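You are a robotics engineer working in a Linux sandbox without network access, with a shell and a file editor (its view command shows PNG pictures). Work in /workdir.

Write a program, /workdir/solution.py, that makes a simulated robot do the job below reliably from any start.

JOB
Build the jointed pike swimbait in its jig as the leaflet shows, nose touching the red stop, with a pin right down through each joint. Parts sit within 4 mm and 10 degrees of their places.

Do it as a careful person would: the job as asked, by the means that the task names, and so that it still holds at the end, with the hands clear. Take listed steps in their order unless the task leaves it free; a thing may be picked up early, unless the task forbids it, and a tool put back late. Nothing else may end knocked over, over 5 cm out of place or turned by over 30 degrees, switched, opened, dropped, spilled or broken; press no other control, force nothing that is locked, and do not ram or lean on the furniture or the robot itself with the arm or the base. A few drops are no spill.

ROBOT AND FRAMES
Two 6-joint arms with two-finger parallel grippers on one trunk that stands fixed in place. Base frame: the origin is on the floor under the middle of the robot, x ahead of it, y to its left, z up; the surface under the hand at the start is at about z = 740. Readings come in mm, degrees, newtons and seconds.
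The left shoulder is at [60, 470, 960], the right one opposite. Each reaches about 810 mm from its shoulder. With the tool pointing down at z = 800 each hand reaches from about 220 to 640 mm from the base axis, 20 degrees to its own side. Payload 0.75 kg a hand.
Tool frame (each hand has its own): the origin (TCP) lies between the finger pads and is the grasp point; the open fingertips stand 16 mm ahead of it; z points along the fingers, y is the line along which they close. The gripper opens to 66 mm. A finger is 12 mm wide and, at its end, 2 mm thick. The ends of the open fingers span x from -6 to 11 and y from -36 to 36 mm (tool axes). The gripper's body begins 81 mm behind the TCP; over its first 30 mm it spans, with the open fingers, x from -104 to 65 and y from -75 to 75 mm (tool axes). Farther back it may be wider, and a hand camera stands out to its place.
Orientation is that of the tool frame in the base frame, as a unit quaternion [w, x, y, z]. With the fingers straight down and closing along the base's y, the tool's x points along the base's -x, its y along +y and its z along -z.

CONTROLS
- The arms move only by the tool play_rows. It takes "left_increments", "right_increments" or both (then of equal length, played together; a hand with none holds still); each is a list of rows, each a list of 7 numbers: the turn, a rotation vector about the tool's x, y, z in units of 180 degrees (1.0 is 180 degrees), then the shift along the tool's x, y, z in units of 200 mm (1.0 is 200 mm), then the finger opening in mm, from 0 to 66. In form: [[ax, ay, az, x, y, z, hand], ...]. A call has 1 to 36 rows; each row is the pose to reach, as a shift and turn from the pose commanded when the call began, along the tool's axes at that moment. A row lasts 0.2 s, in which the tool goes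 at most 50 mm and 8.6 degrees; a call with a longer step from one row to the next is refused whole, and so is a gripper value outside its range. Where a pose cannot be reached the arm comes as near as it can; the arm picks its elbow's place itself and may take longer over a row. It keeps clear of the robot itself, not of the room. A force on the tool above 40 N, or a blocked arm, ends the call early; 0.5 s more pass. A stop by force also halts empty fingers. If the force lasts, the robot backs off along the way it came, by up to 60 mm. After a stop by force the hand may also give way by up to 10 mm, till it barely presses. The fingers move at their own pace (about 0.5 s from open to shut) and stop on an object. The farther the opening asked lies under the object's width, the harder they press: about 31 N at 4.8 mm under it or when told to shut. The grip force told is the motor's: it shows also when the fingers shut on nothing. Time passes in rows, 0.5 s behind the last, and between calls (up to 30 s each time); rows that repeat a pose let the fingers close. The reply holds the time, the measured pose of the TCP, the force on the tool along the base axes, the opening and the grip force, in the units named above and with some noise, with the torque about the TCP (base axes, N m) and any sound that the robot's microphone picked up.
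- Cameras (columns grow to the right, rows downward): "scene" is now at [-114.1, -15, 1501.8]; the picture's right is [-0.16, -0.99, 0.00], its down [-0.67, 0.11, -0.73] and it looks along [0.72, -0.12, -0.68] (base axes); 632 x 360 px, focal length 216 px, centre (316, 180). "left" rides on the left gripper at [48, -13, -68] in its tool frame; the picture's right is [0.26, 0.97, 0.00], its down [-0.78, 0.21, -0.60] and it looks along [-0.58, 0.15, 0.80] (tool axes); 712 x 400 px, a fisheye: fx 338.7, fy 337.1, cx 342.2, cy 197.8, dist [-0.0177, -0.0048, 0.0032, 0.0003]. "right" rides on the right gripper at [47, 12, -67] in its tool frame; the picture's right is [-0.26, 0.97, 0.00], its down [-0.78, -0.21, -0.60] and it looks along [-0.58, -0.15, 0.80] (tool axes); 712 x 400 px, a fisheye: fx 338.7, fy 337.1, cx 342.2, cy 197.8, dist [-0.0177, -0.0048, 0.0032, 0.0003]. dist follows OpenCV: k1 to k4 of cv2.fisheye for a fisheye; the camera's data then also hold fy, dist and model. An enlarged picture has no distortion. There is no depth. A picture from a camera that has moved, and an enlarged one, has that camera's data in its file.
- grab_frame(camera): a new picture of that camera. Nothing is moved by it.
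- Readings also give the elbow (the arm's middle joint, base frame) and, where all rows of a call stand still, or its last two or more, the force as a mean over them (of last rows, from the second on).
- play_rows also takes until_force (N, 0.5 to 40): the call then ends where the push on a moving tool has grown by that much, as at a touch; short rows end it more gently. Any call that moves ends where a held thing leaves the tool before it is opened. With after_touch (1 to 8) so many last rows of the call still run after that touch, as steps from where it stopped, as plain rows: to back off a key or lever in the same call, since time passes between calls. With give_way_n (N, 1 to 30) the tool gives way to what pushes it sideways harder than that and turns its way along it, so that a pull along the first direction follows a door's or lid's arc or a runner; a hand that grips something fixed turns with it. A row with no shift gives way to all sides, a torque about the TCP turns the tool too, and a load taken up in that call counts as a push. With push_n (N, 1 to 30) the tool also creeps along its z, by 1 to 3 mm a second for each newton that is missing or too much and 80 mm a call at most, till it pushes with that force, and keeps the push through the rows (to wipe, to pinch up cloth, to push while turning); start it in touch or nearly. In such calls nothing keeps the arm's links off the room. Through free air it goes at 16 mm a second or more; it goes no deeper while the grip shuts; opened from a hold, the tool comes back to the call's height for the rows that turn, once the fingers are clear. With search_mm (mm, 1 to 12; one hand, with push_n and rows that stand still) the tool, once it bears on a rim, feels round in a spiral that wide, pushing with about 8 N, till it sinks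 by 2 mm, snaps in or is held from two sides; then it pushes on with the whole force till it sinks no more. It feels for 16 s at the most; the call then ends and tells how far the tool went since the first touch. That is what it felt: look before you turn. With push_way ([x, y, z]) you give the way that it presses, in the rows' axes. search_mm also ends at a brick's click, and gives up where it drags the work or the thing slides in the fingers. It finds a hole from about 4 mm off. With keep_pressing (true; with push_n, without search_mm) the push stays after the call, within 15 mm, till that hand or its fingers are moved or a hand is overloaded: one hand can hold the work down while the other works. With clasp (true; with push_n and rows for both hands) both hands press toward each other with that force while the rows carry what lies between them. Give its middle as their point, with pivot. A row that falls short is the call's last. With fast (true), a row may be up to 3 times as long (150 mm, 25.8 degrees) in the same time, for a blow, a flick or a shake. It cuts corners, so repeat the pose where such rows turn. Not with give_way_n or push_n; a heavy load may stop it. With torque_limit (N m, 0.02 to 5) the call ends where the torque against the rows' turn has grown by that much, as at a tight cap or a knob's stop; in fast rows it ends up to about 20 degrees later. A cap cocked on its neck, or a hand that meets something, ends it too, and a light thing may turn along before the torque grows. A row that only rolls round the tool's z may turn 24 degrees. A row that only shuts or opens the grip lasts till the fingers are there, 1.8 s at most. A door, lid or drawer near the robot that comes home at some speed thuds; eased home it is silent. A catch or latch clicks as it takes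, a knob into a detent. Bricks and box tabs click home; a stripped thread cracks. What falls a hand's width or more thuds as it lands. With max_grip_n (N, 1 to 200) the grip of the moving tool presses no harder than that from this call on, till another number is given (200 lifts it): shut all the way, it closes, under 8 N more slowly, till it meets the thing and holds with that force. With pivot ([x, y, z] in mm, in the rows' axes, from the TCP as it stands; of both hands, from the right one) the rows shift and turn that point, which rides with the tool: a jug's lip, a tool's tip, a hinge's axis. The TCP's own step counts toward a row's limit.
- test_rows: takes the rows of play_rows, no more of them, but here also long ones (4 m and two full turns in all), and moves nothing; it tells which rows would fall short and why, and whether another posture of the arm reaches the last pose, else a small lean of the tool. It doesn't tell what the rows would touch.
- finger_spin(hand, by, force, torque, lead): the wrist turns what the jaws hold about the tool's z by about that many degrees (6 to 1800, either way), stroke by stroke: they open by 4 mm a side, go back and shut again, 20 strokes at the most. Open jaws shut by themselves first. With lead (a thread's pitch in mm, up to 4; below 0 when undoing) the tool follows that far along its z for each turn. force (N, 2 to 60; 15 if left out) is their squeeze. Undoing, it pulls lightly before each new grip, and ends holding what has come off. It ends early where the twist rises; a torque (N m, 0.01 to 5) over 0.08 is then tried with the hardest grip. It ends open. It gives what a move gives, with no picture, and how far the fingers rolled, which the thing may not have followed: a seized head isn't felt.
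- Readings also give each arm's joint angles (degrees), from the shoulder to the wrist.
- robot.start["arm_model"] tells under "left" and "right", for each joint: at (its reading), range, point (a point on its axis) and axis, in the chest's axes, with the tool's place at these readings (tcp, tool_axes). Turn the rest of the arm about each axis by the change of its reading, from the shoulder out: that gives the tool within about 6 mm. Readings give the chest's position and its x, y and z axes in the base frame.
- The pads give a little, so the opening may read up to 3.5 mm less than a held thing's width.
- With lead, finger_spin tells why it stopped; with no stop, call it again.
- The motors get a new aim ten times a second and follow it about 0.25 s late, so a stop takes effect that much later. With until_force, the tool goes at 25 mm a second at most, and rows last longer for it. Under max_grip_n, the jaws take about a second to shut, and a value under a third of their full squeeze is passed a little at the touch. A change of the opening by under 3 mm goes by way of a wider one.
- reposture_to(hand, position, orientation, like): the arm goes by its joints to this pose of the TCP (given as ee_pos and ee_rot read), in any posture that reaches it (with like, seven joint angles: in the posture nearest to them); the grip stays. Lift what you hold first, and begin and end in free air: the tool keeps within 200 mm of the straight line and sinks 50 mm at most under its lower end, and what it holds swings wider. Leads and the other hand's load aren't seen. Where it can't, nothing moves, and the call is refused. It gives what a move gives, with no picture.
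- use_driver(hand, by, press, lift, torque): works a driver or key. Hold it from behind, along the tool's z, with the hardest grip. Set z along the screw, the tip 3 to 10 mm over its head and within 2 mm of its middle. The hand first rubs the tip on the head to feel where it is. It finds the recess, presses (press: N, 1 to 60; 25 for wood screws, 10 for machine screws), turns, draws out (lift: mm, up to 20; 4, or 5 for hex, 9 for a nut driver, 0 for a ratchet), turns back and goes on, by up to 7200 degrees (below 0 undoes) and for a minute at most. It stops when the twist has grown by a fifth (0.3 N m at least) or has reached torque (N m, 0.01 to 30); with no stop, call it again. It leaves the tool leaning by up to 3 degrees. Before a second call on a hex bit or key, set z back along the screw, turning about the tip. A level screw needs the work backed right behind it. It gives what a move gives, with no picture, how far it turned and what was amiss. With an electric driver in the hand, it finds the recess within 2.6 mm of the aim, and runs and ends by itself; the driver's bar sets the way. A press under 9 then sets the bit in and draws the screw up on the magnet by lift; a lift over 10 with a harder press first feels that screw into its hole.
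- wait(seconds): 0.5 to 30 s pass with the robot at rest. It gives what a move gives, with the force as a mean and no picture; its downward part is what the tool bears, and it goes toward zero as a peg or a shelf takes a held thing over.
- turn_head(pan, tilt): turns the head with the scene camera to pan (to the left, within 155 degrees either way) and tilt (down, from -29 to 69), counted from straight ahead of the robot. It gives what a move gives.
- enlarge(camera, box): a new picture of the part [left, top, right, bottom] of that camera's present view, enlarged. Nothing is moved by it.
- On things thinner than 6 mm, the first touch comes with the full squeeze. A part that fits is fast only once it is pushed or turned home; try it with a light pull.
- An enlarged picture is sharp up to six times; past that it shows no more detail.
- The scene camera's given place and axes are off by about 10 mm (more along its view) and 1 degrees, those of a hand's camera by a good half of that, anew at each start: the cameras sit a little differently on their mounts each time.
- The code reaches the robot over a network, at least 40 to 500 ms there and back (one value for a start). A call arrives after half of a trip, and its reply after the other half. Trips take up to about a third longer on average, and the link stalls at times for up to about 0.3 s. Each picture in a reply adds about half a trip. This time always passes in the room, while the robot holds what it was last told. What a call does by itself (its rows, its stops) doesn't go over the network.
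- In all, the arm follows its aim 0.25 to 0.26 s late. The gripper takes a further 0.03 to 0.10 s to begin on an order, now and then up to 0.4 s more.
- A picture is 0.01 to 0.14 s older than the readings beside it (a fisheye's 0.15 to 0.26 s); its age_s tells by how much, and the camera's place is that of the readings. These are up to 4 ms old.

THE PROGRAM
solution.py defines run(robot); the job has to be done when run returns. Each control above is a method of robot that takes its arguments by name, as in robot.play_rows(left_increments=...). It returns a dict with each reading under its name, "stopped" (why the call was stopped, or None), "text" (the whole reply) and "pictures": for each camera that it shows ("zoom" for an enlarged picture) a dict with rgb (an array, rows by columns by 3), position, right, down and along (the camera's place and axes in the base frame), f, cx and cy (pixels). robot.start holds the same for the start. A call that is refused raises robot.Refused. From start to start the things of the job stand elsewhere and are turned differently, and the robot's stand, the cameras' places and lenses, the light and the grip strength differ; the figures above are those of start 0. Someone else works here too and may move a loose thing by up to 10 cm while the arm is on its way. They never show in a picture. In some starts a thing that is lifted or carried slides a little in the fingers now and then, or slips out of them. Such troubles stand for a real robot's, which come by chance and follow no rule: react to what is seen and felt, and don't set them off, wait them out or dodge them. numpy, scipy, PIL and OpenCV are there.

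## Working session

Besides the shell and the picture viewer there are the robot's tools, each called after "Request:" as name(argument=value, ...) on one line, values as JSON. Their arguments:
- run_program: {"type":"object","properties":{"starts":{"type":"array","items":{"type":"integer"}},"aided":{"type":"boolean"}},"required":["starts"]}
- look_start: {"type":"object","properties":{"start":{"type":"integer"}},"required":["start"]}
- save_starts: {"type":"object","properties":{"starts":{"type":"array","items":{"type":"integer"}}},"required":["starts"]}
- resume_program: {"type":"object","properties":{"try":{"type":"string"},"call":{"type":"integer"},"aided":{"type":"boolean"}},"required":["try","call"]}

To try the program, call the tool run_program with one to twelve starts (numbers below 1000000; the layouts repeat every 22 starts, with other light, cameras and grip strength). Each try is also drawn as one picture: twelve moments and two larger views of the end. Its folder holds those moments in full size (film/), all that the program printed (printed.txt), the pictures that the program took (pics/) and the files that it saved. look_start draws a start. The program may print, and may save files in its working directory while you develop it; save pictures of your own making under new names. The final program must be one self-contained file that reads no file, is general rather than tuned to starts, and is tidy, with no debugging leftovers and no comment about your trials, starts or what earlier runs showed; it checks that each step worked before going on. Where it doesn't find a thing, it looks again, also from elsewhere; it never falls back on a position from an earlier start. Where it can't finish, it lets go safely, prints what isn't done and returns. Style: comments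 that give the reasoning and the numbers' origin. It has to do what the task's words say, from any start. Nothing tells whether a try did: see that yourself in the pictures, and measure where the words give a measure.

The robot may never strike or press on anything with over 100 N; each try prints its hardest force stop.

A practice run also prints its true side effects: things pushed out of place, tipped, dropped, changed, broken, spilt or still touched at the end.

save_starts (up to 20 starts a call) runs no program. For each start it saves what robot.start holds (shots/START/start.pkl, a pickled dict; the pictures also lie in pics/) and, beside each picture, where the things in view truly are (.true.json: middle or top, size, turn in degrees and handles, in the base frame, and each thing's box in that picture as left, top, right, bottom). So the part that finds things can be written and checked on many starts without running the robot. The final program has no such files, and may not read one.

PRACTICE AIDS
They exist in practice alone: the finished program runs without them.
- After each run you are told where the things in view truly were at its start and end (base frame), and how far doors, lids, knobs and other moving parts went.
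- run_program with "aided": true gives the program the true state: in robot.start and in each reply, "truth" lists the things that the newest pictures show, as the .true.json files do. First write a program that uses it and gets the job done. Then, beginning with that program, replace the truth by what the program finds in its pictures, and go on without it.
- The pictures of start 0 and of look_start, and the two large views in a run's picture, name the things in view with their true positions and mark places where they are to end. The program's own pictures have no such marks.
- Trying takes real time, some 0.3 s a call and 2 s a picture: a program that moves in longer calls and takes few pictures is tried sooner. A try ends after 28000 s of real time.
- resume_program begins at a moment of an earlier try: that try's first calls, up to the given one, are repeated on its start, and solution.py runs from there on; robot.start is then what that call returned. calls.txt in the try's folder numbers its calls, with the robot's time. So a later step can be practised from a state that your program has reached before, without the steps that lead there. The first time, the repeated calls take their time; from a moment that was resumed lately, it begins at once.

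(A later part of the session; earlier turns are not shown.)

```bash
cd /workdir; for r in 178 180; do echo == $r; awk '/CHECKPOINT dorsal fin/{f=1} f' runs/040_start$r/log.txt | grep -E "SIGHT|TROUBLE|sink|take|PROUD|TRUTH|land" | cut -c1-185 | head -48; done
```

```text
== 178
 543 1075.5 TRUTH head [38.  0. 21.] y0 t0; chest seg [93. -1. 22.] y0 t0; belly seg [141.  -2.  22.] y0 t0; tail segm [186.  -1.  21.] y0 t1; tail fin [233.  -1.  24.] y-1 t6; hinge pi
 543 1075.5 take dorsal fin right at [ 4.  0. 10.] tilt 47 camera down
 556 1098.1 sink r True 5 miss [-1.7 -1.7 -0.8] F[-0.1 -1.2  2.3] w19.7 g0
 563 1106.8 sink r True 5 miss [ 2.   0.  -2.4] F[3.4 1.6 0.5] w19.7 g0
 569 1114.4 sink r True 5 miss [-0.2 -2.6 -3.6] F[-7.3 -4.9  2.3] w19.7 g0
 579 1136.9 land r False 1 miss [-1.4  2.5  9.9] F[-3.5 -2.9  1.7] w2.9 g32
 584 1146.0 SIGHT dorsal fin True [122, 123] tip [-1.3  3.5 21.5] axis [-0.5 -1.9] host [158.7  -0.6   0.1] r[-0.2 -0.2 -0.8] ['0.80', '0.77', '0.73', '0.72']
 586 1154.7 sink r True 1 miss [-0.5 -0.4 -0.8] F[-3.8 -3.2  1.9] w2.9 g33
 586 1154.7 land r True 2 miss [-0.5 -0.4 -0.8] F[-3.8 -3.2  1.9] w2.9 g33
 588 1154.7 SIGHT dorsal fin True [124, 125] tip [-0.8 -0.3  4.8] axis [-0.   0.6] host [158.6  -0.7   0.2] r[-0.1  0.  -0.3] ['0.84', '0.74', '0.70', '0.75']
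 592 1162.8 sink r False 4 miss [-3.1  2.4  7.6] F[3.4 1.6 4.6] w2.9 g33
 594 1162.8 SIGHT dorsal fin True [126, 127] tip [-1.8  1.7  0.6] axis [1.3 0.3] host [157.5  -1.2   0.2] r[-0.8  0.1  0.3] ['0.81', '0.76', '0.66', '0.85']
 596 1170.2 sink r True 1 miss [ 0.1  1.2 -0.1] F[-2.2 -2.   2. ] w2.9 g33
 601 1180.1 sink r True 3 miss [-0.9  1.4 -0.4] F[1.7 2.2 0.2] w2.9 g33
 606 1190.0 sink r True 3 miss [ 0.1  1.1 -1.2] F[1.9 0.7 1.4] w2.9 g33
 609 1199.1 land r False 15 miss [1.5 1.4 4. ] F[-3.5 -3.1  1.5] w2.9 g33
 611 1199.1 SIGHT dorsal fin True [128, 129] tip [0.8 1.4 9.3] axis [-0.3  0.6] host [158.   -1.    0.5] r[-0.3  0.5  0. ] ['0.84', '0.75', '0.67', '0.80']
 613 1206.4 sink r True 1 miss [ 0.1 -0.3  0.1] F[-3.1 -2.3  1.8] w2.9 g33
 613 1206.4 land r True 2 miss [ 0.1 -0.3  0.1] F[-3.1 -2.3  1.8] w2.9 g33
 615 1206.4 SIGHT dorsal fin True [130, 131] tip [ 0.1 -0.6  5.8] axis [0.6 0.5] host [157.7  -1.1   0.8] r[-0.3  0.9  0.2] ['0.87', '0.75', '0.67', '0.81']
 619 1214.3 sink r False 4 miss [-1.7  2.4  7.5] F[ 1.1 -0.1  4.2] w2.9 g33
 621 1214.3 SIGHT dorsal fin True [132, 133] tip [-1.   0.9  0.5] axis [1.6 0. ] host [157.1  -1.4   0.7] r[-1.2  0.6  0.8] ['0.82', '0.76', '0.63', '0.84']
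 623 1220.6 sink r True 1 miss [-0.5 -0.7 -1.3] F[-3.5 -1.5  1.3] w2.9 g34
 627 1227.4 sink r True 3 miss [-0.5  0.8 -0.8] F[1.8 1.3 1. ] w2.9 g33
 629 1231.7 sink r True 1 miss [-0.1  0.9 -0.8] F[-3.4 -1.6  0.9] w2.9 g33
 633 1240.4 sink r True 2 miss [-1.3  1.1 -0.2] F[1.5 0.8 0.7] w2.9 g34
 636 1246.0 sink r True 2 miss [-1.   1.   0.4] F[1.3 0.1 2.5] w2.9 g33
 639 1251.5 sink r True 2 miss [-0.2  1.9 -0.5] F[1.2 1.8 1.6] w2.9 g33
 640 1254.5 land r False 19 miss [0.6 1.8 4.1] F[-3.2 -2.8  1.3] w2.9 g33
 642 1254.5 SIGHT dorsal fin True [134, 135] tip [-0.3  3.   9.3] axis [0.6 1. ] host [157.6  -1.2   1. ] r[-0.4  1.   0.5] ['0.85', '0.76', '0.66', '0.84']
 647 1268.5 sink r True 2 miss [-0.7  0.9  0.2] F[0.3 0.2 1.4] w2.9 g33
 652 1283.8 land r False 10 miss [-1.7 -2.2  4.3] F[-3.3 -2.1  0.8] w2.9 g33
 654 1283.8 SIGHT dorsal fin True [136, 137] tip [-1.6 -2.1  9.6] axis [1.  0.6] host [157.4  -1.2   1.2] r[-0.3  1.2  0.6] ['0.83', '0.77', '0.66', '0.84']
 658 1294.6 sink r True 2 miss [-2.1  0.5 -0.2] F[1.5 1.2 1.7] w2.9 g33
 662 1303.2 sink r True 2 miss [-0.9  0.7  0.9] F[-0.2  0.3  1.8] w2.9 g33
 664 1307.5 sink r True 1 miss [ 0.6  0.6 -0.9] F[-5.4 -3.6  0.9] w2.9 g33
 667 1316.9 land r False 13 miss [-0.5 -1.3  3.2] F[-3.4 -2.7  1.8] w2.9 g33
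 669 1316.9 SIGHT dorsal fin True [138, 139] tip [-0.1 -1.3  8.7] axis [ 1.1 -0.1] host [157.3  -1.3   1.3] r[-0.3  1.4  0.6] ['0.85', '0.74', '0.65', '0.85']
 672 1324.5 sink r True 2 miss [0.3 0.8 0.4] F[-2.3 -1.4  2.2] w2.9 g33
 675 1330.0 sink r True 2 miss [-1.2  0.9  0.5] F[0.8 0.  1.6] w2.9 g33
 680 1341.7 sink r True 2 miss [-0.6  1.1  1. ] F[-0.1  0.6  1.6] w2.9 g32
 684 1352.0 sink r True 1 miss [-0.4 -0.2  0.1] F[-2.5 -1.3  1.6] w2.9 g33
 684 1352.0 land r True 15 miss [-0.4 -0.2  0.1] F[-2.5 -1.3  1.6] w2.9 g33
 686 1352.0 SIGHT dorsal fin True [140, 141] tip [-0.5 -0.2  5.7] axis [1.3 0.5] host [157.2  -1.3   1.3] r[-0.4  1.4  0.6] ['0.85', '0.77', '0.65', '0.85']
 690 1358.9 sink r False 4 miss [-1.3  2.9  7.6] F[-0.2 -0.9  4.5] w2.9 g33
 692 1358.9 SIGHT dorsal fin True [142, 143] tip [-0.9  0.7  0.5] axis [ 2.  -0.1] host [156.8  -1.5   1.1] r[-2.9  1.   1.3] ['0.82', '0.76', '0.61', '0.85']
 695 1366.5 sink r True 2 miss [-0.9  1.7  0.8] F[1.5 1.  1.3] w2.9 g33
 698 1373.9 sink r True 1 miss [ 0.8  0.3 -0.2] F[-5.3 -4.4  1. ] w2.9 g33
== 180
 513  998.7 TRUTH head [38. -1. 21.] y0 t0; chest seg [93. -1. 22.] y0 t0; belly seg [141.  -1.  22.] y0 t0; tail segm [186.   3.  21.] y9 t1; tail fin [232.  12.  24.] y11 t6; hinge pi
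 513  998.7 take dorsal fin left at [ 4.  0. 10.] tilt 42 camera up
 520 1012.7 sink l True 2 miss [-1.5 -1.1 -2.1] F[-4.6  2.2  2.7] w19.2 g0
 523 1016.2 sink l True 2 miss [-0.2  1.2  0.1] F[ 6.  -3.1  0. ] w19.2 g0
 531 1029.1 land l False 1 miss [ 0.5 -2.5  6.8] F[ 0.7 -0.5  2. ] w2.8 g22
 535 1034.0 SIGHT dorsal fin True [133, 134] tip [-0.8 -1.2 14.7] axis [ 2.8 -2.7] host [158.    0.7   0.4] r[0.9 0.3 7.1] ['0.80', '0.70', '0.66', '0.76']
 537 1042.7 sink l True 1 miss [ 0.6 -0.2 -0.2] F[ 0.5 -0.8  1.7] w2.8 g22
 537 1042.7 land l True 2 miss [ 0.6 -0.2 -0.2] F[ 0.5 -0.8  1.7] w2.8 g22
 539 1042.7 SIGHT dorsal fin True [135, 136] tip [ 0.4 -0.1  5.7] axis [-0.1 -1.2] host [158.2   0.5   0.4] r[1.1 0.2 7.3] ['0.81', '0.73', '0.66', '0.74']
 543 1049.9 sink l False 4 miss [0.9 1.4 6.2] F[ 0.9 -0.8  4.9] w2.8 g22
 545 1049.9 SIGHT dorsal fin True [137, 138] tip [ 1.5 -0.1 -0.5] axis [-0.7  0.7] host [158.2   0.2   0.5] r[0.4 0.1 8. ] ['0.81', '0.84', '0.66', '0.75']
 547 1056.5 sink l True 1 miss [-0.6  0.4  0.4] F[ 0.  -0.2  2.3] w2.8 g22
 547 1056.5 land l True 2 miss [-0.6  0.4  0.4] F[ 0.  -0.2  2.3] w2.8 g22
 549 1056.5 SIGHT dorsal fin True [139, 140] tip [-0.4  2.   6. ] axis [ 0.1 -1.2] host [157.7   1.    0.6] r[1.1 0.3 4.1] ['0.81', '0.81', '0.64', '0.77']
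 551 1063.2 sink l True 1 miss [-0.3 -0.2 -0.2] F[-0.7  0.5  1.5] w2.8 g22
 551 1063.2 land l True 2 miss [-0.3 -0.2 -0.2] F[-0.7  0.5  1.5] w2.8 g22
 553 1063.2 SIGHT dorsal fin True [141, 142] tip [-0.8 -0.7  5.3] axis [ 0.5 -1.7] host [157.9   1.1   0.6] r[1.3 0.3 4.1] ['0.81', '0.78', '0.65', '0.78']
 557 1070.8 sink l False 4 miss [0.1 0.9 6.1] F[-5.   3.4  6.9] w2.8 g22
 559 1070.8 SIGHT dorsal fin True [143, 144] tip [ 1.2 -1.7 -0.8] axis [-0.7  3.2] host [157.7   0.6   0.6] r[0.9 0.3 4.7] ['0.81', '0.84', '0.66', '0.78']
 561 1077.3 sink l True 1 miss [ 0.3 -0.2  0.6] F[ 0.  -0.2  2.7] w2.8 g22
 561 1077.3 land l True 2 miss [ 0.3 -0.2  0.6] F[ 0.  -0.2  2.7] w2.8 g22
 563 1077.3 SIGHT dorsal fin True [145, 146] tip [ 0.1 -0.4  6.1] axis [-0.  -0.5] host [157.8   1.3   0.6] r[1.3 0.4 3.9] ['0.71', '0.86', '0.65', '0.78']
 567 1084.3 sink l False 4 miss [0.6 2.  6.4] F[0.5 0.4 5.1] w2.8 g22
 569 1084.3 SIGHT dorsal fin True [147, 148] tip [ 0.9  0.5 -0.6] axis [-0.1 -1.2] host [157.6   0.8   0.8] r[-1.   0.3  4.7] ['0.76', '0.85', '0.66', '0.79']
 571 1090.2 sink l True 1 miss [ 0.  -0.   0.8] F[ 0.7 -1.4  1. ] w2.8 g22
 571 1090.2 land l True 2 miss [ 0.  -0.   0.8] F[ 0.7 -1.4  1. ] w2.8 g22
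 573 1090.2 SIGHT dorsal fin True [149, 150] tip [-0.1  0.7  6.1] axis [-0.3  1.5] host [157.8   1.1   0.8] r[1.3 0.4 4.3] ['0.69', '0.86', '0.65', '0.75']
 575 1096.1 sink l True 1 miss [0.2 1.1 0.1] F[0.6 0.  1.8] w2.8 g22
 578 1101.3 sink l True 2 miss [-0.1  0.  -0.1] F[ 0.7 -1.   1.8] w2.8 g21
 578 1101.3 land l True 5 miss [-0.1  0.  -0.1] F[ 0.7 -1.   1.8] w2.8 g21
 580 1101.3 SIGHT dorsal fin True [151, 152] tip [ 0.3 -1.6  5.9] axis [ 0.3 -1.5] host [157.7   1.2   0.7] r[1.1 0.4 4.2] ['0.70', '0.86', '0.65', '0.80']
 583 1106.5 sink l False 3 miss [ 0.1 -0.1  6.7] F[-1.7  1.4  5.6] w2.8 g22
 585 1106.5 SIGHT dorsal fin True [153, 154] tip [ 0.4 -1.4 -0.3] axis [ 0.7 -1.8] host [157.3   0.5   0.9] r[0.2 0.5 4.6] ['0.77', '0.87', '0.66', '0.82']
 587 1112.3 sink l True 1 miss [0.4 0.4 0.1] F[0.5 0.2 2.2] w2.8 g22
 587 1112.3 land l True 2 miss [0.4 0.4 0.1] F[0.5 0.2 2.2] w2.8 g22
 589 1112.3 SIGHT dorsal fin True [155, 156] tip [-0.1  0.8  5.3] axis [-0.5 -0.1] host [157.5   1.    0.9] r[0.8 0.6 4.4] ['0.66', '0.87', '0.64', '0.80']
 593 1118.6 sink l False 4 miss [0.5 2.6 5.8] F[ 2.5 -0.6  6.7] w2.8 g22
 595 1118.6 SIGHT dorsal fin True [157, 158] tip [ 0.5  1.3 -0.6] axis [-0.1 -0.8] host [157.6   0.9   0.9] r[-2.   0.4  4.9] ['0.74', '0.85', '0.65', '0.76']
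 598 1127.3 sink l True 1 miss [-0.1  0.5  1.2] F[ 0.7 -0.8  2.5] w2.8 g23
 598 1127.3 land l True 3 miss [-0.1  0.5  1.2] F[ 0.7 -0.8  2.5] w2.8 g23
 600 1127.3 SIGHT dorsal fin True [159, 160] tip [-0.3  2.3  6.3] axis [0.1 1.9] host [157.4   1.1   0.8] r[0.7 0.6 4.5] ['0.68', '0.88', '0.63', '0.73']
 602 1133.1 sink l True 1 miss [0.6 0.7 0.9] F[0.3 0.  2.1] w2.8 g22
 605 1138.4 sink l True 2 miss [-0.2  0.1 -0. ] F[ 1.4 -0.9  1.7] w2.8 g22
 605 1138.4 land l True 5 miss [-0.2  0.1 -0. ] F[ 1.4 -0.9  1.7] w2.8 g22
 607 1138.4 SIGHT dorsal fin True [161, 162] tip [ 0.  -0.6  5.6] axis [-0.2 -0.8] host [157.4   1.3   0.8] r[1.  0.6 4.5] ['0.69', '0.85', '0.62', '0.76']
 611 1144.7 sink l False 4 miss [1.1 1.2 6.1] F[ 0.8 -1.   5.5] w2.8 g22
 613 1144.7 SIGHT dorsal fin True [163, 164] tip [ 1.3 -0.9 -0.3] axis [ 0.1 -1.3] host [157.4   0.6   1.2] r[-0.3  0.4  4.8] ['0.78', '0.75', '0.67', '0.83']
 617 1157.0 sink l True 1 miss [0.2 0.5 0.5] F[ 1.1 -0.3  1.2] w2.8 g22
```

```bash
cd /workdir && ls && wc -l src/*.py && ls runs | tail -20
```

```text
dev
pics
runs
shots
solution.py
src
start0
tr.py
   117 src/a_geometry.py
   182 src/b_shape.py
   143 src/c_parts.py
   258 src/d_vision.py
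   390 src/e_arm.py
   148 src/f_find.py
   294 src/g_plan.py
   537 src/h_hands.py
   471 src/i_job.py
  2540 total
039_start164
039_start165
039_start166
039_start167
039_start168
039_start169
039_start170
039_start171
039_start172
039_start173
039_start176
039_start177
040_start178
040_start179
040_start180
040_start181
040_start182
040_start183
040_start184
040_start185
```

```bash
cd /workdir && cat src/i_job.py
```

```text
# ---------------------------------------------------------------------------------------------
# The job, in the leaflet's order.
# ---------------------------------------------------------------------------------------------

STEPS = ('head', 'chest', 'pin 1', 'belly', 'pin 2', 'tail', 'pin 3', 'tail fin', 'dorsal fin')

# For each part that goes into a hole: its leading point, how far that goes down from the mouth, the
# height over the mouth at which it clears the segment's back, and the height over its seat at which it
# is let go. Pins and the dorsal fin drop the rest of the way; the tail fin hangs out and has to be pushed.
Entry = collections.namedtuple('Entry', 'tip depth hover last')
ENTRIES = {'pin': Entry([0, 0, -PIN_LENGTH], PIN_LENGTH - PIN_HEAD, 8, 13),
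           'tail fin': Entry([0, 0, -10.3], 22.7, 5.5, -4),
           'dorsal fin': Entry([0, 0, -15], 12.7, 5.5, 0.7)}
# No camera sees well along the closing axis, so after each miss a part is aimed so many mm aside along it.
# Toward the shoulder comes first: from that rim, the hand's drift under pressure carries the part in.
ASIDES = (0, 0.5, 0, 1.2, -0.6, 0.6, 1.8, -1.2)
# Where the parts lie along the channel when the joints' play of up to 3 mm is pushed shut.
CLOSED_UP = {'head': 0.0, 'chest': 61.9, 'belly': 112.3, 'tail': 157.8, 'tail fin': 157.8 + BEAD_SLOT_X}


def nudged(frame):
    """The doubt about a segment that stands in the channel and may have been touched."""
    return slack([1.5, 1.5, 0.2], [1.5, 0.3, 1.5], axes_of(frame))


class Job(Hands):
    def __init__(self, robot):
        super().__init__(robot)
        # A picture that shows too little can leave a fit with nothing to work on; that is a trouble too.
        self.troubles = (Trouble, robot.Refused, ValueError, ArithmeticError, LookupError, cv2.error)
        self.is_ready = self.is_over = False
        self.faults, self.corrections, self.pushes = ['the fish has not been inspected'], 0, 0
        self.misses = collections.Counter()  # how often each pin or fin has come down beside its hole

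    def host_of(self, name):
        """The segment that a pin or fin goes into."""
        return SEGMENTS[int(name[-1]) - 1] if kind_of(name) == 'pin' else 'tail'

    def place_for(self, name):
        """Where a part belongs, going by where the parts before it have come to lie."""
        bench, parts = self.room.bench.pose, self.room.parts
        if name == 'head':
            return bench
        if name in SEGMENTS:
            ahead = SEGMENTS[SEGMENTS.index(name) - 1]
            x, y, _ = carry(inverse(bench) @ parts[ahead].pose, [HOLE_X[ahead], 0, 20])
            # The eye's play lets each joint come a little back toward the channel's middle.
            return bench @ pose([x - EYE_X, y - np.clip(y, -0.5, 0.5), 0])
        host = self.host_of(name)
        spot = {'pin': [HOLE_X.get(host), 0, SEAT_Z + PIN_HEAD], 'tail fin': [BEAD_SLOT_X, 0, 22.9],
                'dorsal fin': [DORSAL_SLOT_X, 0, 42.3]}[kind_of(name)]
        return parts[host].pose @ pose(spot)

    # ----- measuring the fish

    def on_bench(self, name, point):
        return carry(inverse(self.room.bench.pose) @ self.room.parts[name].pose, point)

    def nose_gap(self):
        return self.on_bench('head', [0, 0, 13])[0]

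    def misfit(self, name):
        """How many mm a segment's eye lies off the hole ahead of it."""
        ahead = SEGMENTS[SEGMENTS.index(name) - 1]
        return norm((self.on_bench(name, [EYE_X, 0, 20]) - self.on_bench(ahead, [HOLE_X[ahead], 0, 20]))[:2])

    def stray(self, name):
        """How many mm a part's middle lies off its place in the straight fish: along, and sideways."""
        centre = SHAPES[name].centre
        return (self.on_bench(name, centre) - centre)[:2] - [CLOSED_UP[name], 0]

    def is_askew(self, name):
        """The job allows 10 degrees, of which the tail fin's sag takes up to 6."""
        return abs((self.on_bench(name, X) - self.on_bench(name, 0 * X))[1]) > np.sin(np.radians(6))

    @contextlib.contextmanager
    def moving_segments(self):
        """While the segments' believed poses change, pins and fins go with them."""
        parts = self.room.parts
        seats = {name: inverse(parts[self.host_of(name)].pose) @ parts[name].pose
                 for name in self.built if name not in SEGMENTS}
        yield [parts[name] for name in self.built if name in SEGMENTS]
        for name, seat in seats.items():
            parts[name].pose = parts[self.host_of(name)].pose @ seat

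    def review(self, views, *others):
        """Fits the fish anew, since its loose segments get nudged."""
        if not self.built:
            return
        along, things, gap, fits = self.room.bench.pose[:3, 0], self.room.things, max(0, self.nose_gap()), []
        with self.moving_segments() as segments:
            for segment in segments:
                segment.doubt = nudged(segment.pose)
            believed = beliefs(*others, *segments, *views)
            # The rails keep the fish within 3 mm sideways, but it slides along the channel as far as the stop.
            for shift in sorted(np.r_[0, np.arange(0, gap + 26, 4) - gap], key=abs):
                for item, (frame, doubt) in believed.items():
                    item.pose, item.doubt = shifted(frame, shift * along * (item in segments)), doubt
                fit(views, [*others, *segments, self.room.bench], beliefs(*believed), 2.5, things)
                fits.append((match(views, segments, things) - 0.05 * bool(shift), beliefs(*believed)))
                if fits[-1][0] > 0.58:
                    break
            for item, (frame, doubt) in max(fits, key=lambda found: found[0])[1].items():
                item.pose, item.doubt = frame, doubt
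            for segment in segments:
                self.refit(views, segment)

    def refit(self, views, segment):
        """When a joint opens, the front of a segment's outline can catch on the rear of the one ahead.
        So one that is in good view and matches poorly is also tried some mm along the channel."""
        things, start = self.room.things, segment.pose
        fits = [(match(views, [segment], things) + 0.08, start)]  # another place has to match clearly better
        if fits[0][0] < 0.72 and sum(view.match(segment, things)[1] for view in views) > 300:
            for shift in (-3, 3, 5):
                segment.pose, segment.doubt = shifted(start, shift * start[:3, 0]), nudged(start)
                fit(views, [segment], beliefs(segment), 1.5, things)
                fits.append((match(views, [segment], things), segment.pose))
        segment.pose = max(fits, key=lambda found: found[0])[1]

    def proud(self, name, views):
        """How many mm a pin or fin stands above its seat; None if it isn't in its hole at all."""
        part, place, things, fits = self.room.parts[name], self.place_for(name), self.room.things, []
        tip, depth, *_ = ENTRIES[kind_of(name)]
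        for height in np.arange(0, depth - 2, 2.5):
            # The tail fin's weight makes it sag in its slot, and it can swing a little to either side.
            # A pin that is only in the fork's upper half can lean any way.
            leans = [np.eye(3)]
            if name == 'tail fin':
                leans = turn(Z, np.array([0, -5, 5])) @ turn(Y, 4)
            elif kind_of(name) == 'pin' and height > 14:
                leans += list(spin(ring(circle(0, 0, np.radians(5), 6), 2, 0)))
            pivot = carry(place, np.add(tip, (height + depth) / 2 * Z))  # halfway down what is in the hole
            for lean in leans:
                part.pose = turned_about(place @ pose(height * Z), axes_of(place) @ lean @ axes_of(place).T, pivot)
                part.doubt = slack([0.4, 0.4, 1.5], 3, lever=part.centre - pivot)
                fit(views, [part], beliefs(part), 2, things)
                fits.append((match(views, [part], things), part.pose))
        for score, part.pose in sorted(fits, key=lambda found: -found[0]):
            if kind_of(name) != 'pin' and angle_between(part.pose, place) > 11:
                continue  # its slot doesn't let a fin turn so far: it stands beside the fish
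            # An empty recess has the outline of a pin's head, but not its colour.
            if score > 0.45 and any(tint(view, part, kind_of(name), things) > 0.25 for view in views):
                return (place_of(part.pose) - place_of(place))[2]
        part.pose = place
        return None

    def inspect(self):
        """Pictures of the fish from two sides, to which its segments are fitted."""
        bench, views = self.room.bench.pose, []
        for arm, across in zip(self.arms, (bench[:3, 0], bench[:3, 1])):
            self.go_see(arm, carry(bench, [[x, 0, 50] for x in (40, 120, 200)]), across)
            views += [self.look(arm, carry(bench, [x, 0, 28]), 150) for x in (55, 185)]
        self.review(views)
        return views

    def check_loose(self, least):
        """Looks with the scene camera whether the segments that have no pin behind them yet still stand
        in the channel. There they match by 0.6 or more, and tipped over by less than 0.5."""
        self.overview()
        view, parts = self.scene_view(carry(self.room.bench.pose, [110, 0, 20]), 440), self.room.parts
        self.review([view])
        for name in list(itertools.takewhile(SEGMENTS.__contains__, self.built[::-1]))[::-1]:
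            if view.match(parts[name], self.room.things)[0] < least:
                del self.built[self.built.index(name):], parts[name]
                raise Trouble(f'the {name} has tipped over or been knocked out of its place')

    def find(self, name):
        if self.built:
            self.check_loose(0.43)  # what has fallen may have struck the fish, or may hide some of it
        super().find(name)

    # ----- the segments

    def add_segment(self, name):
        """Sets a segment down in the channel behind its place and slides it home."""
        # The tongue reaches 12 mm into the fork, and has to come down clear of it.
        run_up = pose([7 if name == 'head' else 20, 0, 0])
        arm = self.fetch(name, Station(self.place_for(name) @ run_up))
        arm.settle(shifted(self.place_for(name) @ run_up, 14 * Z) @ arm.grasp.pose, within=3, height=4)
        view = self.look(arm)
        if self.holds_as_planned(arm, [view]):
            self.review([view])
            if not self.lower(arm, self.place_for(name) @ run_up):
                raise Trouble(f"the {name} doesn't come down into the channel")
            self.built.append(name)
            self.slide_home(name, arm, self.place_for(name))

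    def slide(self, name, arm, place):
        """Slides a lightly held part of the fish to a place, at the height that it has, and lets it go."""
        part, along = arm.held, place[:3, 0]
        goal, point = place @ arm.grasp.pose, carry(arm.grip, part.pivot)
        goal = shifted(goal, (-arm.miss(goal, point)[2] - 0.5) * Z)
        for behind in np.arange(-arm.miss(goal, point) @ along - 6, 1, -6):
            arm.glide(shifted(goal, behind * along), step=2)
        for _ in range(4):
            short, aside, _ = arm.miss(goal, point) @ axes_of(place)
            if short > -1.2 and abs(aside) < 0.8:
                break
            arm.nudge(axes_of(place) @ [0.7 * min(short, 0), 0.7 * aside, 0], point)
        self.let_go(arm, arm.grasp.width)
        if name in SEGMENTS:
            part.pose, part.doubt = place, slack([3, 2, 0.3], [2, 0.5, 3], axes_of(place))
        else:
            part.pose, part = self.place_for(name), self.room.parts[self.host_of(name)]
            part.doubt = slack([1, 2, 0.3], [2, 0.5, 4], axes_of(place))
        view = self.look(arm)
        score = self.track([view], part, 10)
        self.review([view])
        if score < 0.45:
            self.check_loose(0.53)

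    def slide_home(self, name, arm, place):
        """Slides a segment along a line through its place, till the fish ahead of it is closed up to the stop."""
        bench = self.room.bench.pose
        with self.moving_segments() as segments:
            for ahead, segment in zip(SEGMENTS[:SEGMENTS.index(name)], segments):
                segment.pose = shifted(segment.pose, -max(0, self.stray(ahead)[0]) * bench[:3, 0])
        # Pushed hard, a soft arm swerves; so it goes only just beyond the touch.
        along = CLOSED_UP[name] - 0.7 - carry(inverse(bench), place_of(place))[0]
        self.slide(name, arm, shifted(place, along * bench[:3, 0]))

    def hand_at(self, name, grasps, station):
        """The hand that gets most easily at a part of the fish, its grasp and its tool's pose."""
        costs, tools = zip(*(station.rate(self.room, arm, self.room.parts[name], grasps) for arm in self.arms))
        hand, index = np.unravel_index(np.argmin(costs), np.shape(costs))
        if np.isinf(costs[hand][index]):
            raise Trouble(f'no hand can get at the {name} in the jig')
        self.make_room(self.arms[hand], [tools[hand][index], shifted(tools[hand][index], 60 * Z)])
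        return self.arms[hand], grasps[index], tools[hand][index]

    def grab(self, name, force):
        """Takes a part of the fish where it lies. Gives the hand, or None if the part was not as believed."""
        station = Station(self.room.parts[name].pose, lever=np.inf if name in SEGMENTS else 15)
        arm, grasp, tool = self.hand_at(name, GRASPS[name], station)
        return arm if self.take(name, arm, grasp, tool, force=force) else None

    def true_up(self, name, centred=False):
        """Takes a part lightly, and slides it to its place at the joint or in the channel's middle."""
        arm, bench = self.grab(name, LIGHT_GRIP), self.room.bench.pose
        if arm and name in SEGMENTS:
            self.slide_home(name, arm, bench if centred else self.place_for(name))
        elif arm:
            self.slide(name, arm, bench @ pose(self.on_bench(name, [0, 0, 0]) * [1, 0, 1]))

    # ----- the pins and fins

    def sight(self, name, arm, watcher):
        """Measures the held part against the segment that it goes into, with both hands' cameras.
        True if the watching hand shows both of them clearly."""
        part, (tip, depth, *_) = arm.held, ENTRIES[kind_of(name)]
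        self.check_hold(arm)
        middle = (part.centre + carry(self.place_for(name), tip) + depth * Z) / 2
        views = [self.look(hand, middle, 100) for hand in (watcher, arm)]
        self.measure_grip(arm, views)
        part.doubt = slack(0.7, 3, lever=part.centre - carry(arm.tool, PADS))
        self.review(views, part)
        arm.regard(views[1].pose @ inverse(arm.mount))
        arm.learn(views[1])
        host, things = self.room.parts[self.host_of(name)], self.room.things
        return match(views[:1], [part], things) > 0.45 and match(views[:1], [host], things) > 0.55

    def tool_for(self, name, arm, height):
        """The tool's pose that holds the part so many mm straight over its place."""
        place = self.place_for(name)
        if kind_of(name) == 'pin':
            swing = spin(np.cross(arm.held.pose[:3, 2], place[:3, 2]))
            place = pose(place_of(place), swing @ axes_of(arm.held.pose))
        return place @ pose(height * Z) @ arm.grasp.pose

    def tip_of(self, name):
        """Where the leading point of a pin or fin is, from the middle of its hole's mouth."""
        tip, depth, *_ = ENTRIES[kind_of(name)]
        return carry(self.room.parts[name].pose, tip) - carry(self.place_for(name) @ pose(depth * Z), tip)

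    def add_insert(self, name):
        """Steers a pin or fin into its hole, while the other hand looks on along the closing axis."""
        kind = kind_of(name)
        tip, depth, hover, _ = ENTRIES[kind]
        place = shifted(self.place_for(name), (6 if kind == 'pin' else 2) * Z)
        goal = Station(place @ SPINS if kind == 'pin' else place, sights=tip - np.outer([1, 6, 12], Z), lever=15)
        arm = self.fetch(name, goal)
        watcher, mouth, planned = self.room.other_than(arm), carry(self.place_for(name), tip) + depth * Z, arm.grip
        arm.land(self.tool_for(name, arm, depth + hover + 4), carry(arm.grip, tip), 0, tries=1)
        for skip in (0, 4, 15):
            self.go_see(watcher, mouth + np.outer([5, 25, 50], Z), np.cross(Z, arm.tool[:3, 1]), skip)
            if self.sight(name, arm, watcher):
                break
        else:
            raise Trouble(f"the {name} and its hole can't be made out")
        for _ in range(12):
            if angle_of(planned[:3, 2], arm.grip[:3, 2]) > 10:
                return arm.glide(shifted(arm.tool, 30 * Z))  # it has swung in the fingers: plan anew
            across = unit(arm.tool[:3, 1] * [1, 1, 0])
            aside = -ASIDES[self.misses[name] % len(ASIDES)] * across * np.sign(across @ arm.outward_at(arm.tool))
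            arm.land(shifted(self.tool_for(name, arm, depth + hover), aside), carry(arm.grip, tip), 0.8)
            if self.sight(name, arm, watcher) and norm((self.tip_of(name) - aside)[:2]) < 1.0:
                if self.enter(name, arm, watcher, aside):
                    self.built.append(name)
                    self.let_go(arm, arm.grasp.width)
                    return self.seat(name, watcher)
                self.misses[name] += 1
        raise Trouble(f"the {name} doesn't find its hole")

    def enter(self, name, arm, watcher, aside):
        """Lets the part down into its hole; True if it is in so far that it stays there when let go."""
        tip, depth, *_ = ENTRIES[kind_of(name)]
        # Under load the hand gives way by up to 3 mm unread, so by the readings it takes more to be in.
        if not arm.sink(shifted(self.tool_for(name, arm, depth - 7), aside), carry(arm.grip, tip)):
            # The back slopes, so a slot's rear rim lies 2 mm under the middle of its mouth.
            if not self.sight(name, arm, watcher) or self.tip_of(name)[2] > -2.5 or norm(self.tip_of(name)[:2]) > 1.5:
                return False
        self.push_home(name, arm)
        return self.tip_of(name)[2] < -8

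    def push_home(self, name, arm):
        arm.sink(self.tool_for(name, arm, ENTRIES[kind_of(name)].last), force=7, step=5)

    def seat(self, name, watcher):
        """Checks that a pin or fin is right down. If not, a fin is pushed home; a pin is pressed, and
        the joint is trued up, by turns."""
        for tries in range(4):
            if tries:
                self.go_see(watcher, place_of(self.place_for(name)) + np.outer([5, 25], Z), self.room.bench.pose[:3, 0])
            view = self.look(watcher, place_of(self.place_for(name)), 100)
            self.review([view])
            proud = self.proud(name, [view])
            if proud is None and tries:
                self.built.remove(name)
                del self.room.parts[name]
                raise Trouble(f'the {name} is not in its hole')
            if proud is None:
                continue
            if proud < 2.5:
                return
            if kind_of(name) != 'pin':
                arm = self.grab(name, 200)
                if arm:
                    self.push_home(name, arm)
                    self.let_go(arm, arm.grasp.width)
            elif (proud > 17) == (tries % 2 == 0):  # a pin that stands this high rests on the tongue, beside the eye
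                self.true_up(SEGMENTS[int(name[-1])])
            else:
                self.press(name)

    def has_dropped_in(self, name):
        """Whether a pin or fin that has gone missing has fallen into its hole. From one side alone,
        a fin that stands beside the fish looks as if it had."""
        for arm in self.arms:
            self.park(arm)
        views = self.inspect()
        self.room.parts[name] = Thing(SHAPES[kind_of(name)], self.place_for(name))
        if self.proud(name, views) is None:
            del self.room.parts[name]
            return False
        self.built.append(name)
        self.seat(name, self.arms[0])
        return True

    def press(self, name):
        """Presses a pin down with the tips of the shut fingers."""
        part, tips_on_head = self.room.parts[name], grasps_at([0, 0, 0], 18, Y, 0, range(-25, 30, 5))
        arm, _, tool = self.hand_at(name, tips_on_head, Station(part.pose @ SPINS))
        arm.opening = 0
        self.travel(arm, shifted(tool, 45 * Z))
        self.look(arm)
        arm.land(shifted(tool, 3 * Z), PADS, 1.2)
        arm.sink(shifted(tool, place_of(self.place_for(name)) - place_of(part.pose) - 5 * Z), force=7, step=4)
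        arm.glide(shifted(arm.tool, 55 * Z), step=12)

    # ----- the whole

    def begin(self):
        self.room = None
        for arm in self.arms:
            self.park(arm)
        self.survey(self.find_room())
        for arm in reversed(self.arms):
            self.prepare(arm)
            if arm.side == 'right':
                self.park(arm)
        self.is_ready = True

    def step(self, name):
        if name == 'begin':
            return self.begin()
        if name == 'finish':
            return self.finish()
        if name in SEGMENTS:
            return self.add_segment(name)
        if name not in self.room.parts and self.has_dropped_in(name):
            return
        if kind_of(name) == 'pin' and not self.holder_of(name):
            # A pin's point finds the eye from 2.2 mm off.
            behind = SEGMENTS[int(name[-1])]
            for _ in range(3):
                if self.misfit(behind) > 1.7:
                    self.true_up(behind)
        self.add_insert(name)

    def finish(self):
        """Inspects the fish and sets one thing right; self.faults tells what the inspection showed."""
        views = self.inspect()
        heights = {name: self.proud(name, views) for name in STEPS if name not in SEGMENTS}
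        standing = [name for name, height in heights.items() if height is None or height > 2.5]
        # The job allows 4 mm, and these measures are good to about 1 mm.
        astray = [name for name in CLOSED_UP if norm(self.stray(name)) > 2.6 or self.is_askew(name)]
        # A nose that touches the stop measures as up to 0.8 mm off it, and through some lenses up to 1.2.
        is_off_stop = self.nose_gap() > 0.8 + 0.2 * min(self.pushes, 2)
        self.faults = [f'the {name} is not right down' for name in standing]
        self.faults += [f'the {name} lies askew or off its place' for name in astray]
        self.faults += ['the nose is off the stop'] * int(is_off_stop)
        self.corrections += 1
        if not self.faults or self.corrections > 12:
            self.is_over = True
        elif standing:
            self.seat(standing[0], self.arms[0])
        elif is_off_stop or self.stray('belly')[0] > 1.5:
            self.pushes += 1
            self.true_up('belly', centred=True)  # pushed from farther back, the tail swings out
        elif astray[0] in ('tail', 'tail fin'):
            # The tail is swung to the middle by its fin, where the hand's errors count least.
            sideways = abs(self.stray('tail fin')[1]) > max(1.5, self.stray('tail')[0]) or self.is_askew('tail fin')
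            self.true_up('tail fin' if sideways else 'tail', centred=True)
        else:
            self.true_up(astray[0], centred=True)

    def recover(self):
        """After a trouble: notes what has slipped, lets go of the fish and draws both hands clear.
        A part that gives trouble again and again is probably not held as believed, and is put down."""
        for arm in self.arms if self.room else ():
            with contextlib.suppress(*self.troubles):
                self.check_hold(arm)
            with contextlib.suppress(*self.troubles):
                is_borne = arm.held and arm.held in (*self.anchors, self.room.other_than(arm).held)
                is_low = arm.held and arm.held.centre[2] < CHANNEL_Z + 110
                if is_borne or (not arm.held and arm.width < 10):
                    self.let_go(arm, arm.width)
                elif is_low or self.room.gaps(*arm.balls(arm.tool, arm.width), [arm.held]) < 25:
                    arm.glide(shifted(arm.tool, 50 * Z))
                arm.setbacks += 1
                if arm.held and arm.setbacks >= (2 if self.name_of(arm.held) in SEGMENTS else 4):
                    self.put_down(arm)

    def work(self):
        """Does the next thing that is to be done, till all is done or one thing has failed too often."""
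        tries = collections.Counter()
        while not self.is_over:
            name = next((name for name in STEPS if name not in self.built), 'finish') if self.is_ready else 'begin'
            tries[name] += 1
            if tries[name] > (18 if name == 'finish' else 12):
                break
            try:
                self.step(name)
            except self.troubles as trouble:
                print(f'{name}: {trouble}')
                tries[name] += 3 * isinstance(trouble, Missing)  # three whole searches are enough
                self.recover()
        for arm in 2 * self.arms:  # at first one hand may be in the other's way
            with contextlib.suppress(*self.troubles):
                if arm.held:
                    self.put_down(arm)
            with contextlib.suppress(*self.troubles):
                self.park(arm)
        faults = [f'the {name} is not in' for name in STEPS if name not in self.built] or self.faults
        print('Not done: ' + '; '.join(faults) + '.' if faults else 'The swimbait is built.')


def run(robot):
    Job(robot).work()
```

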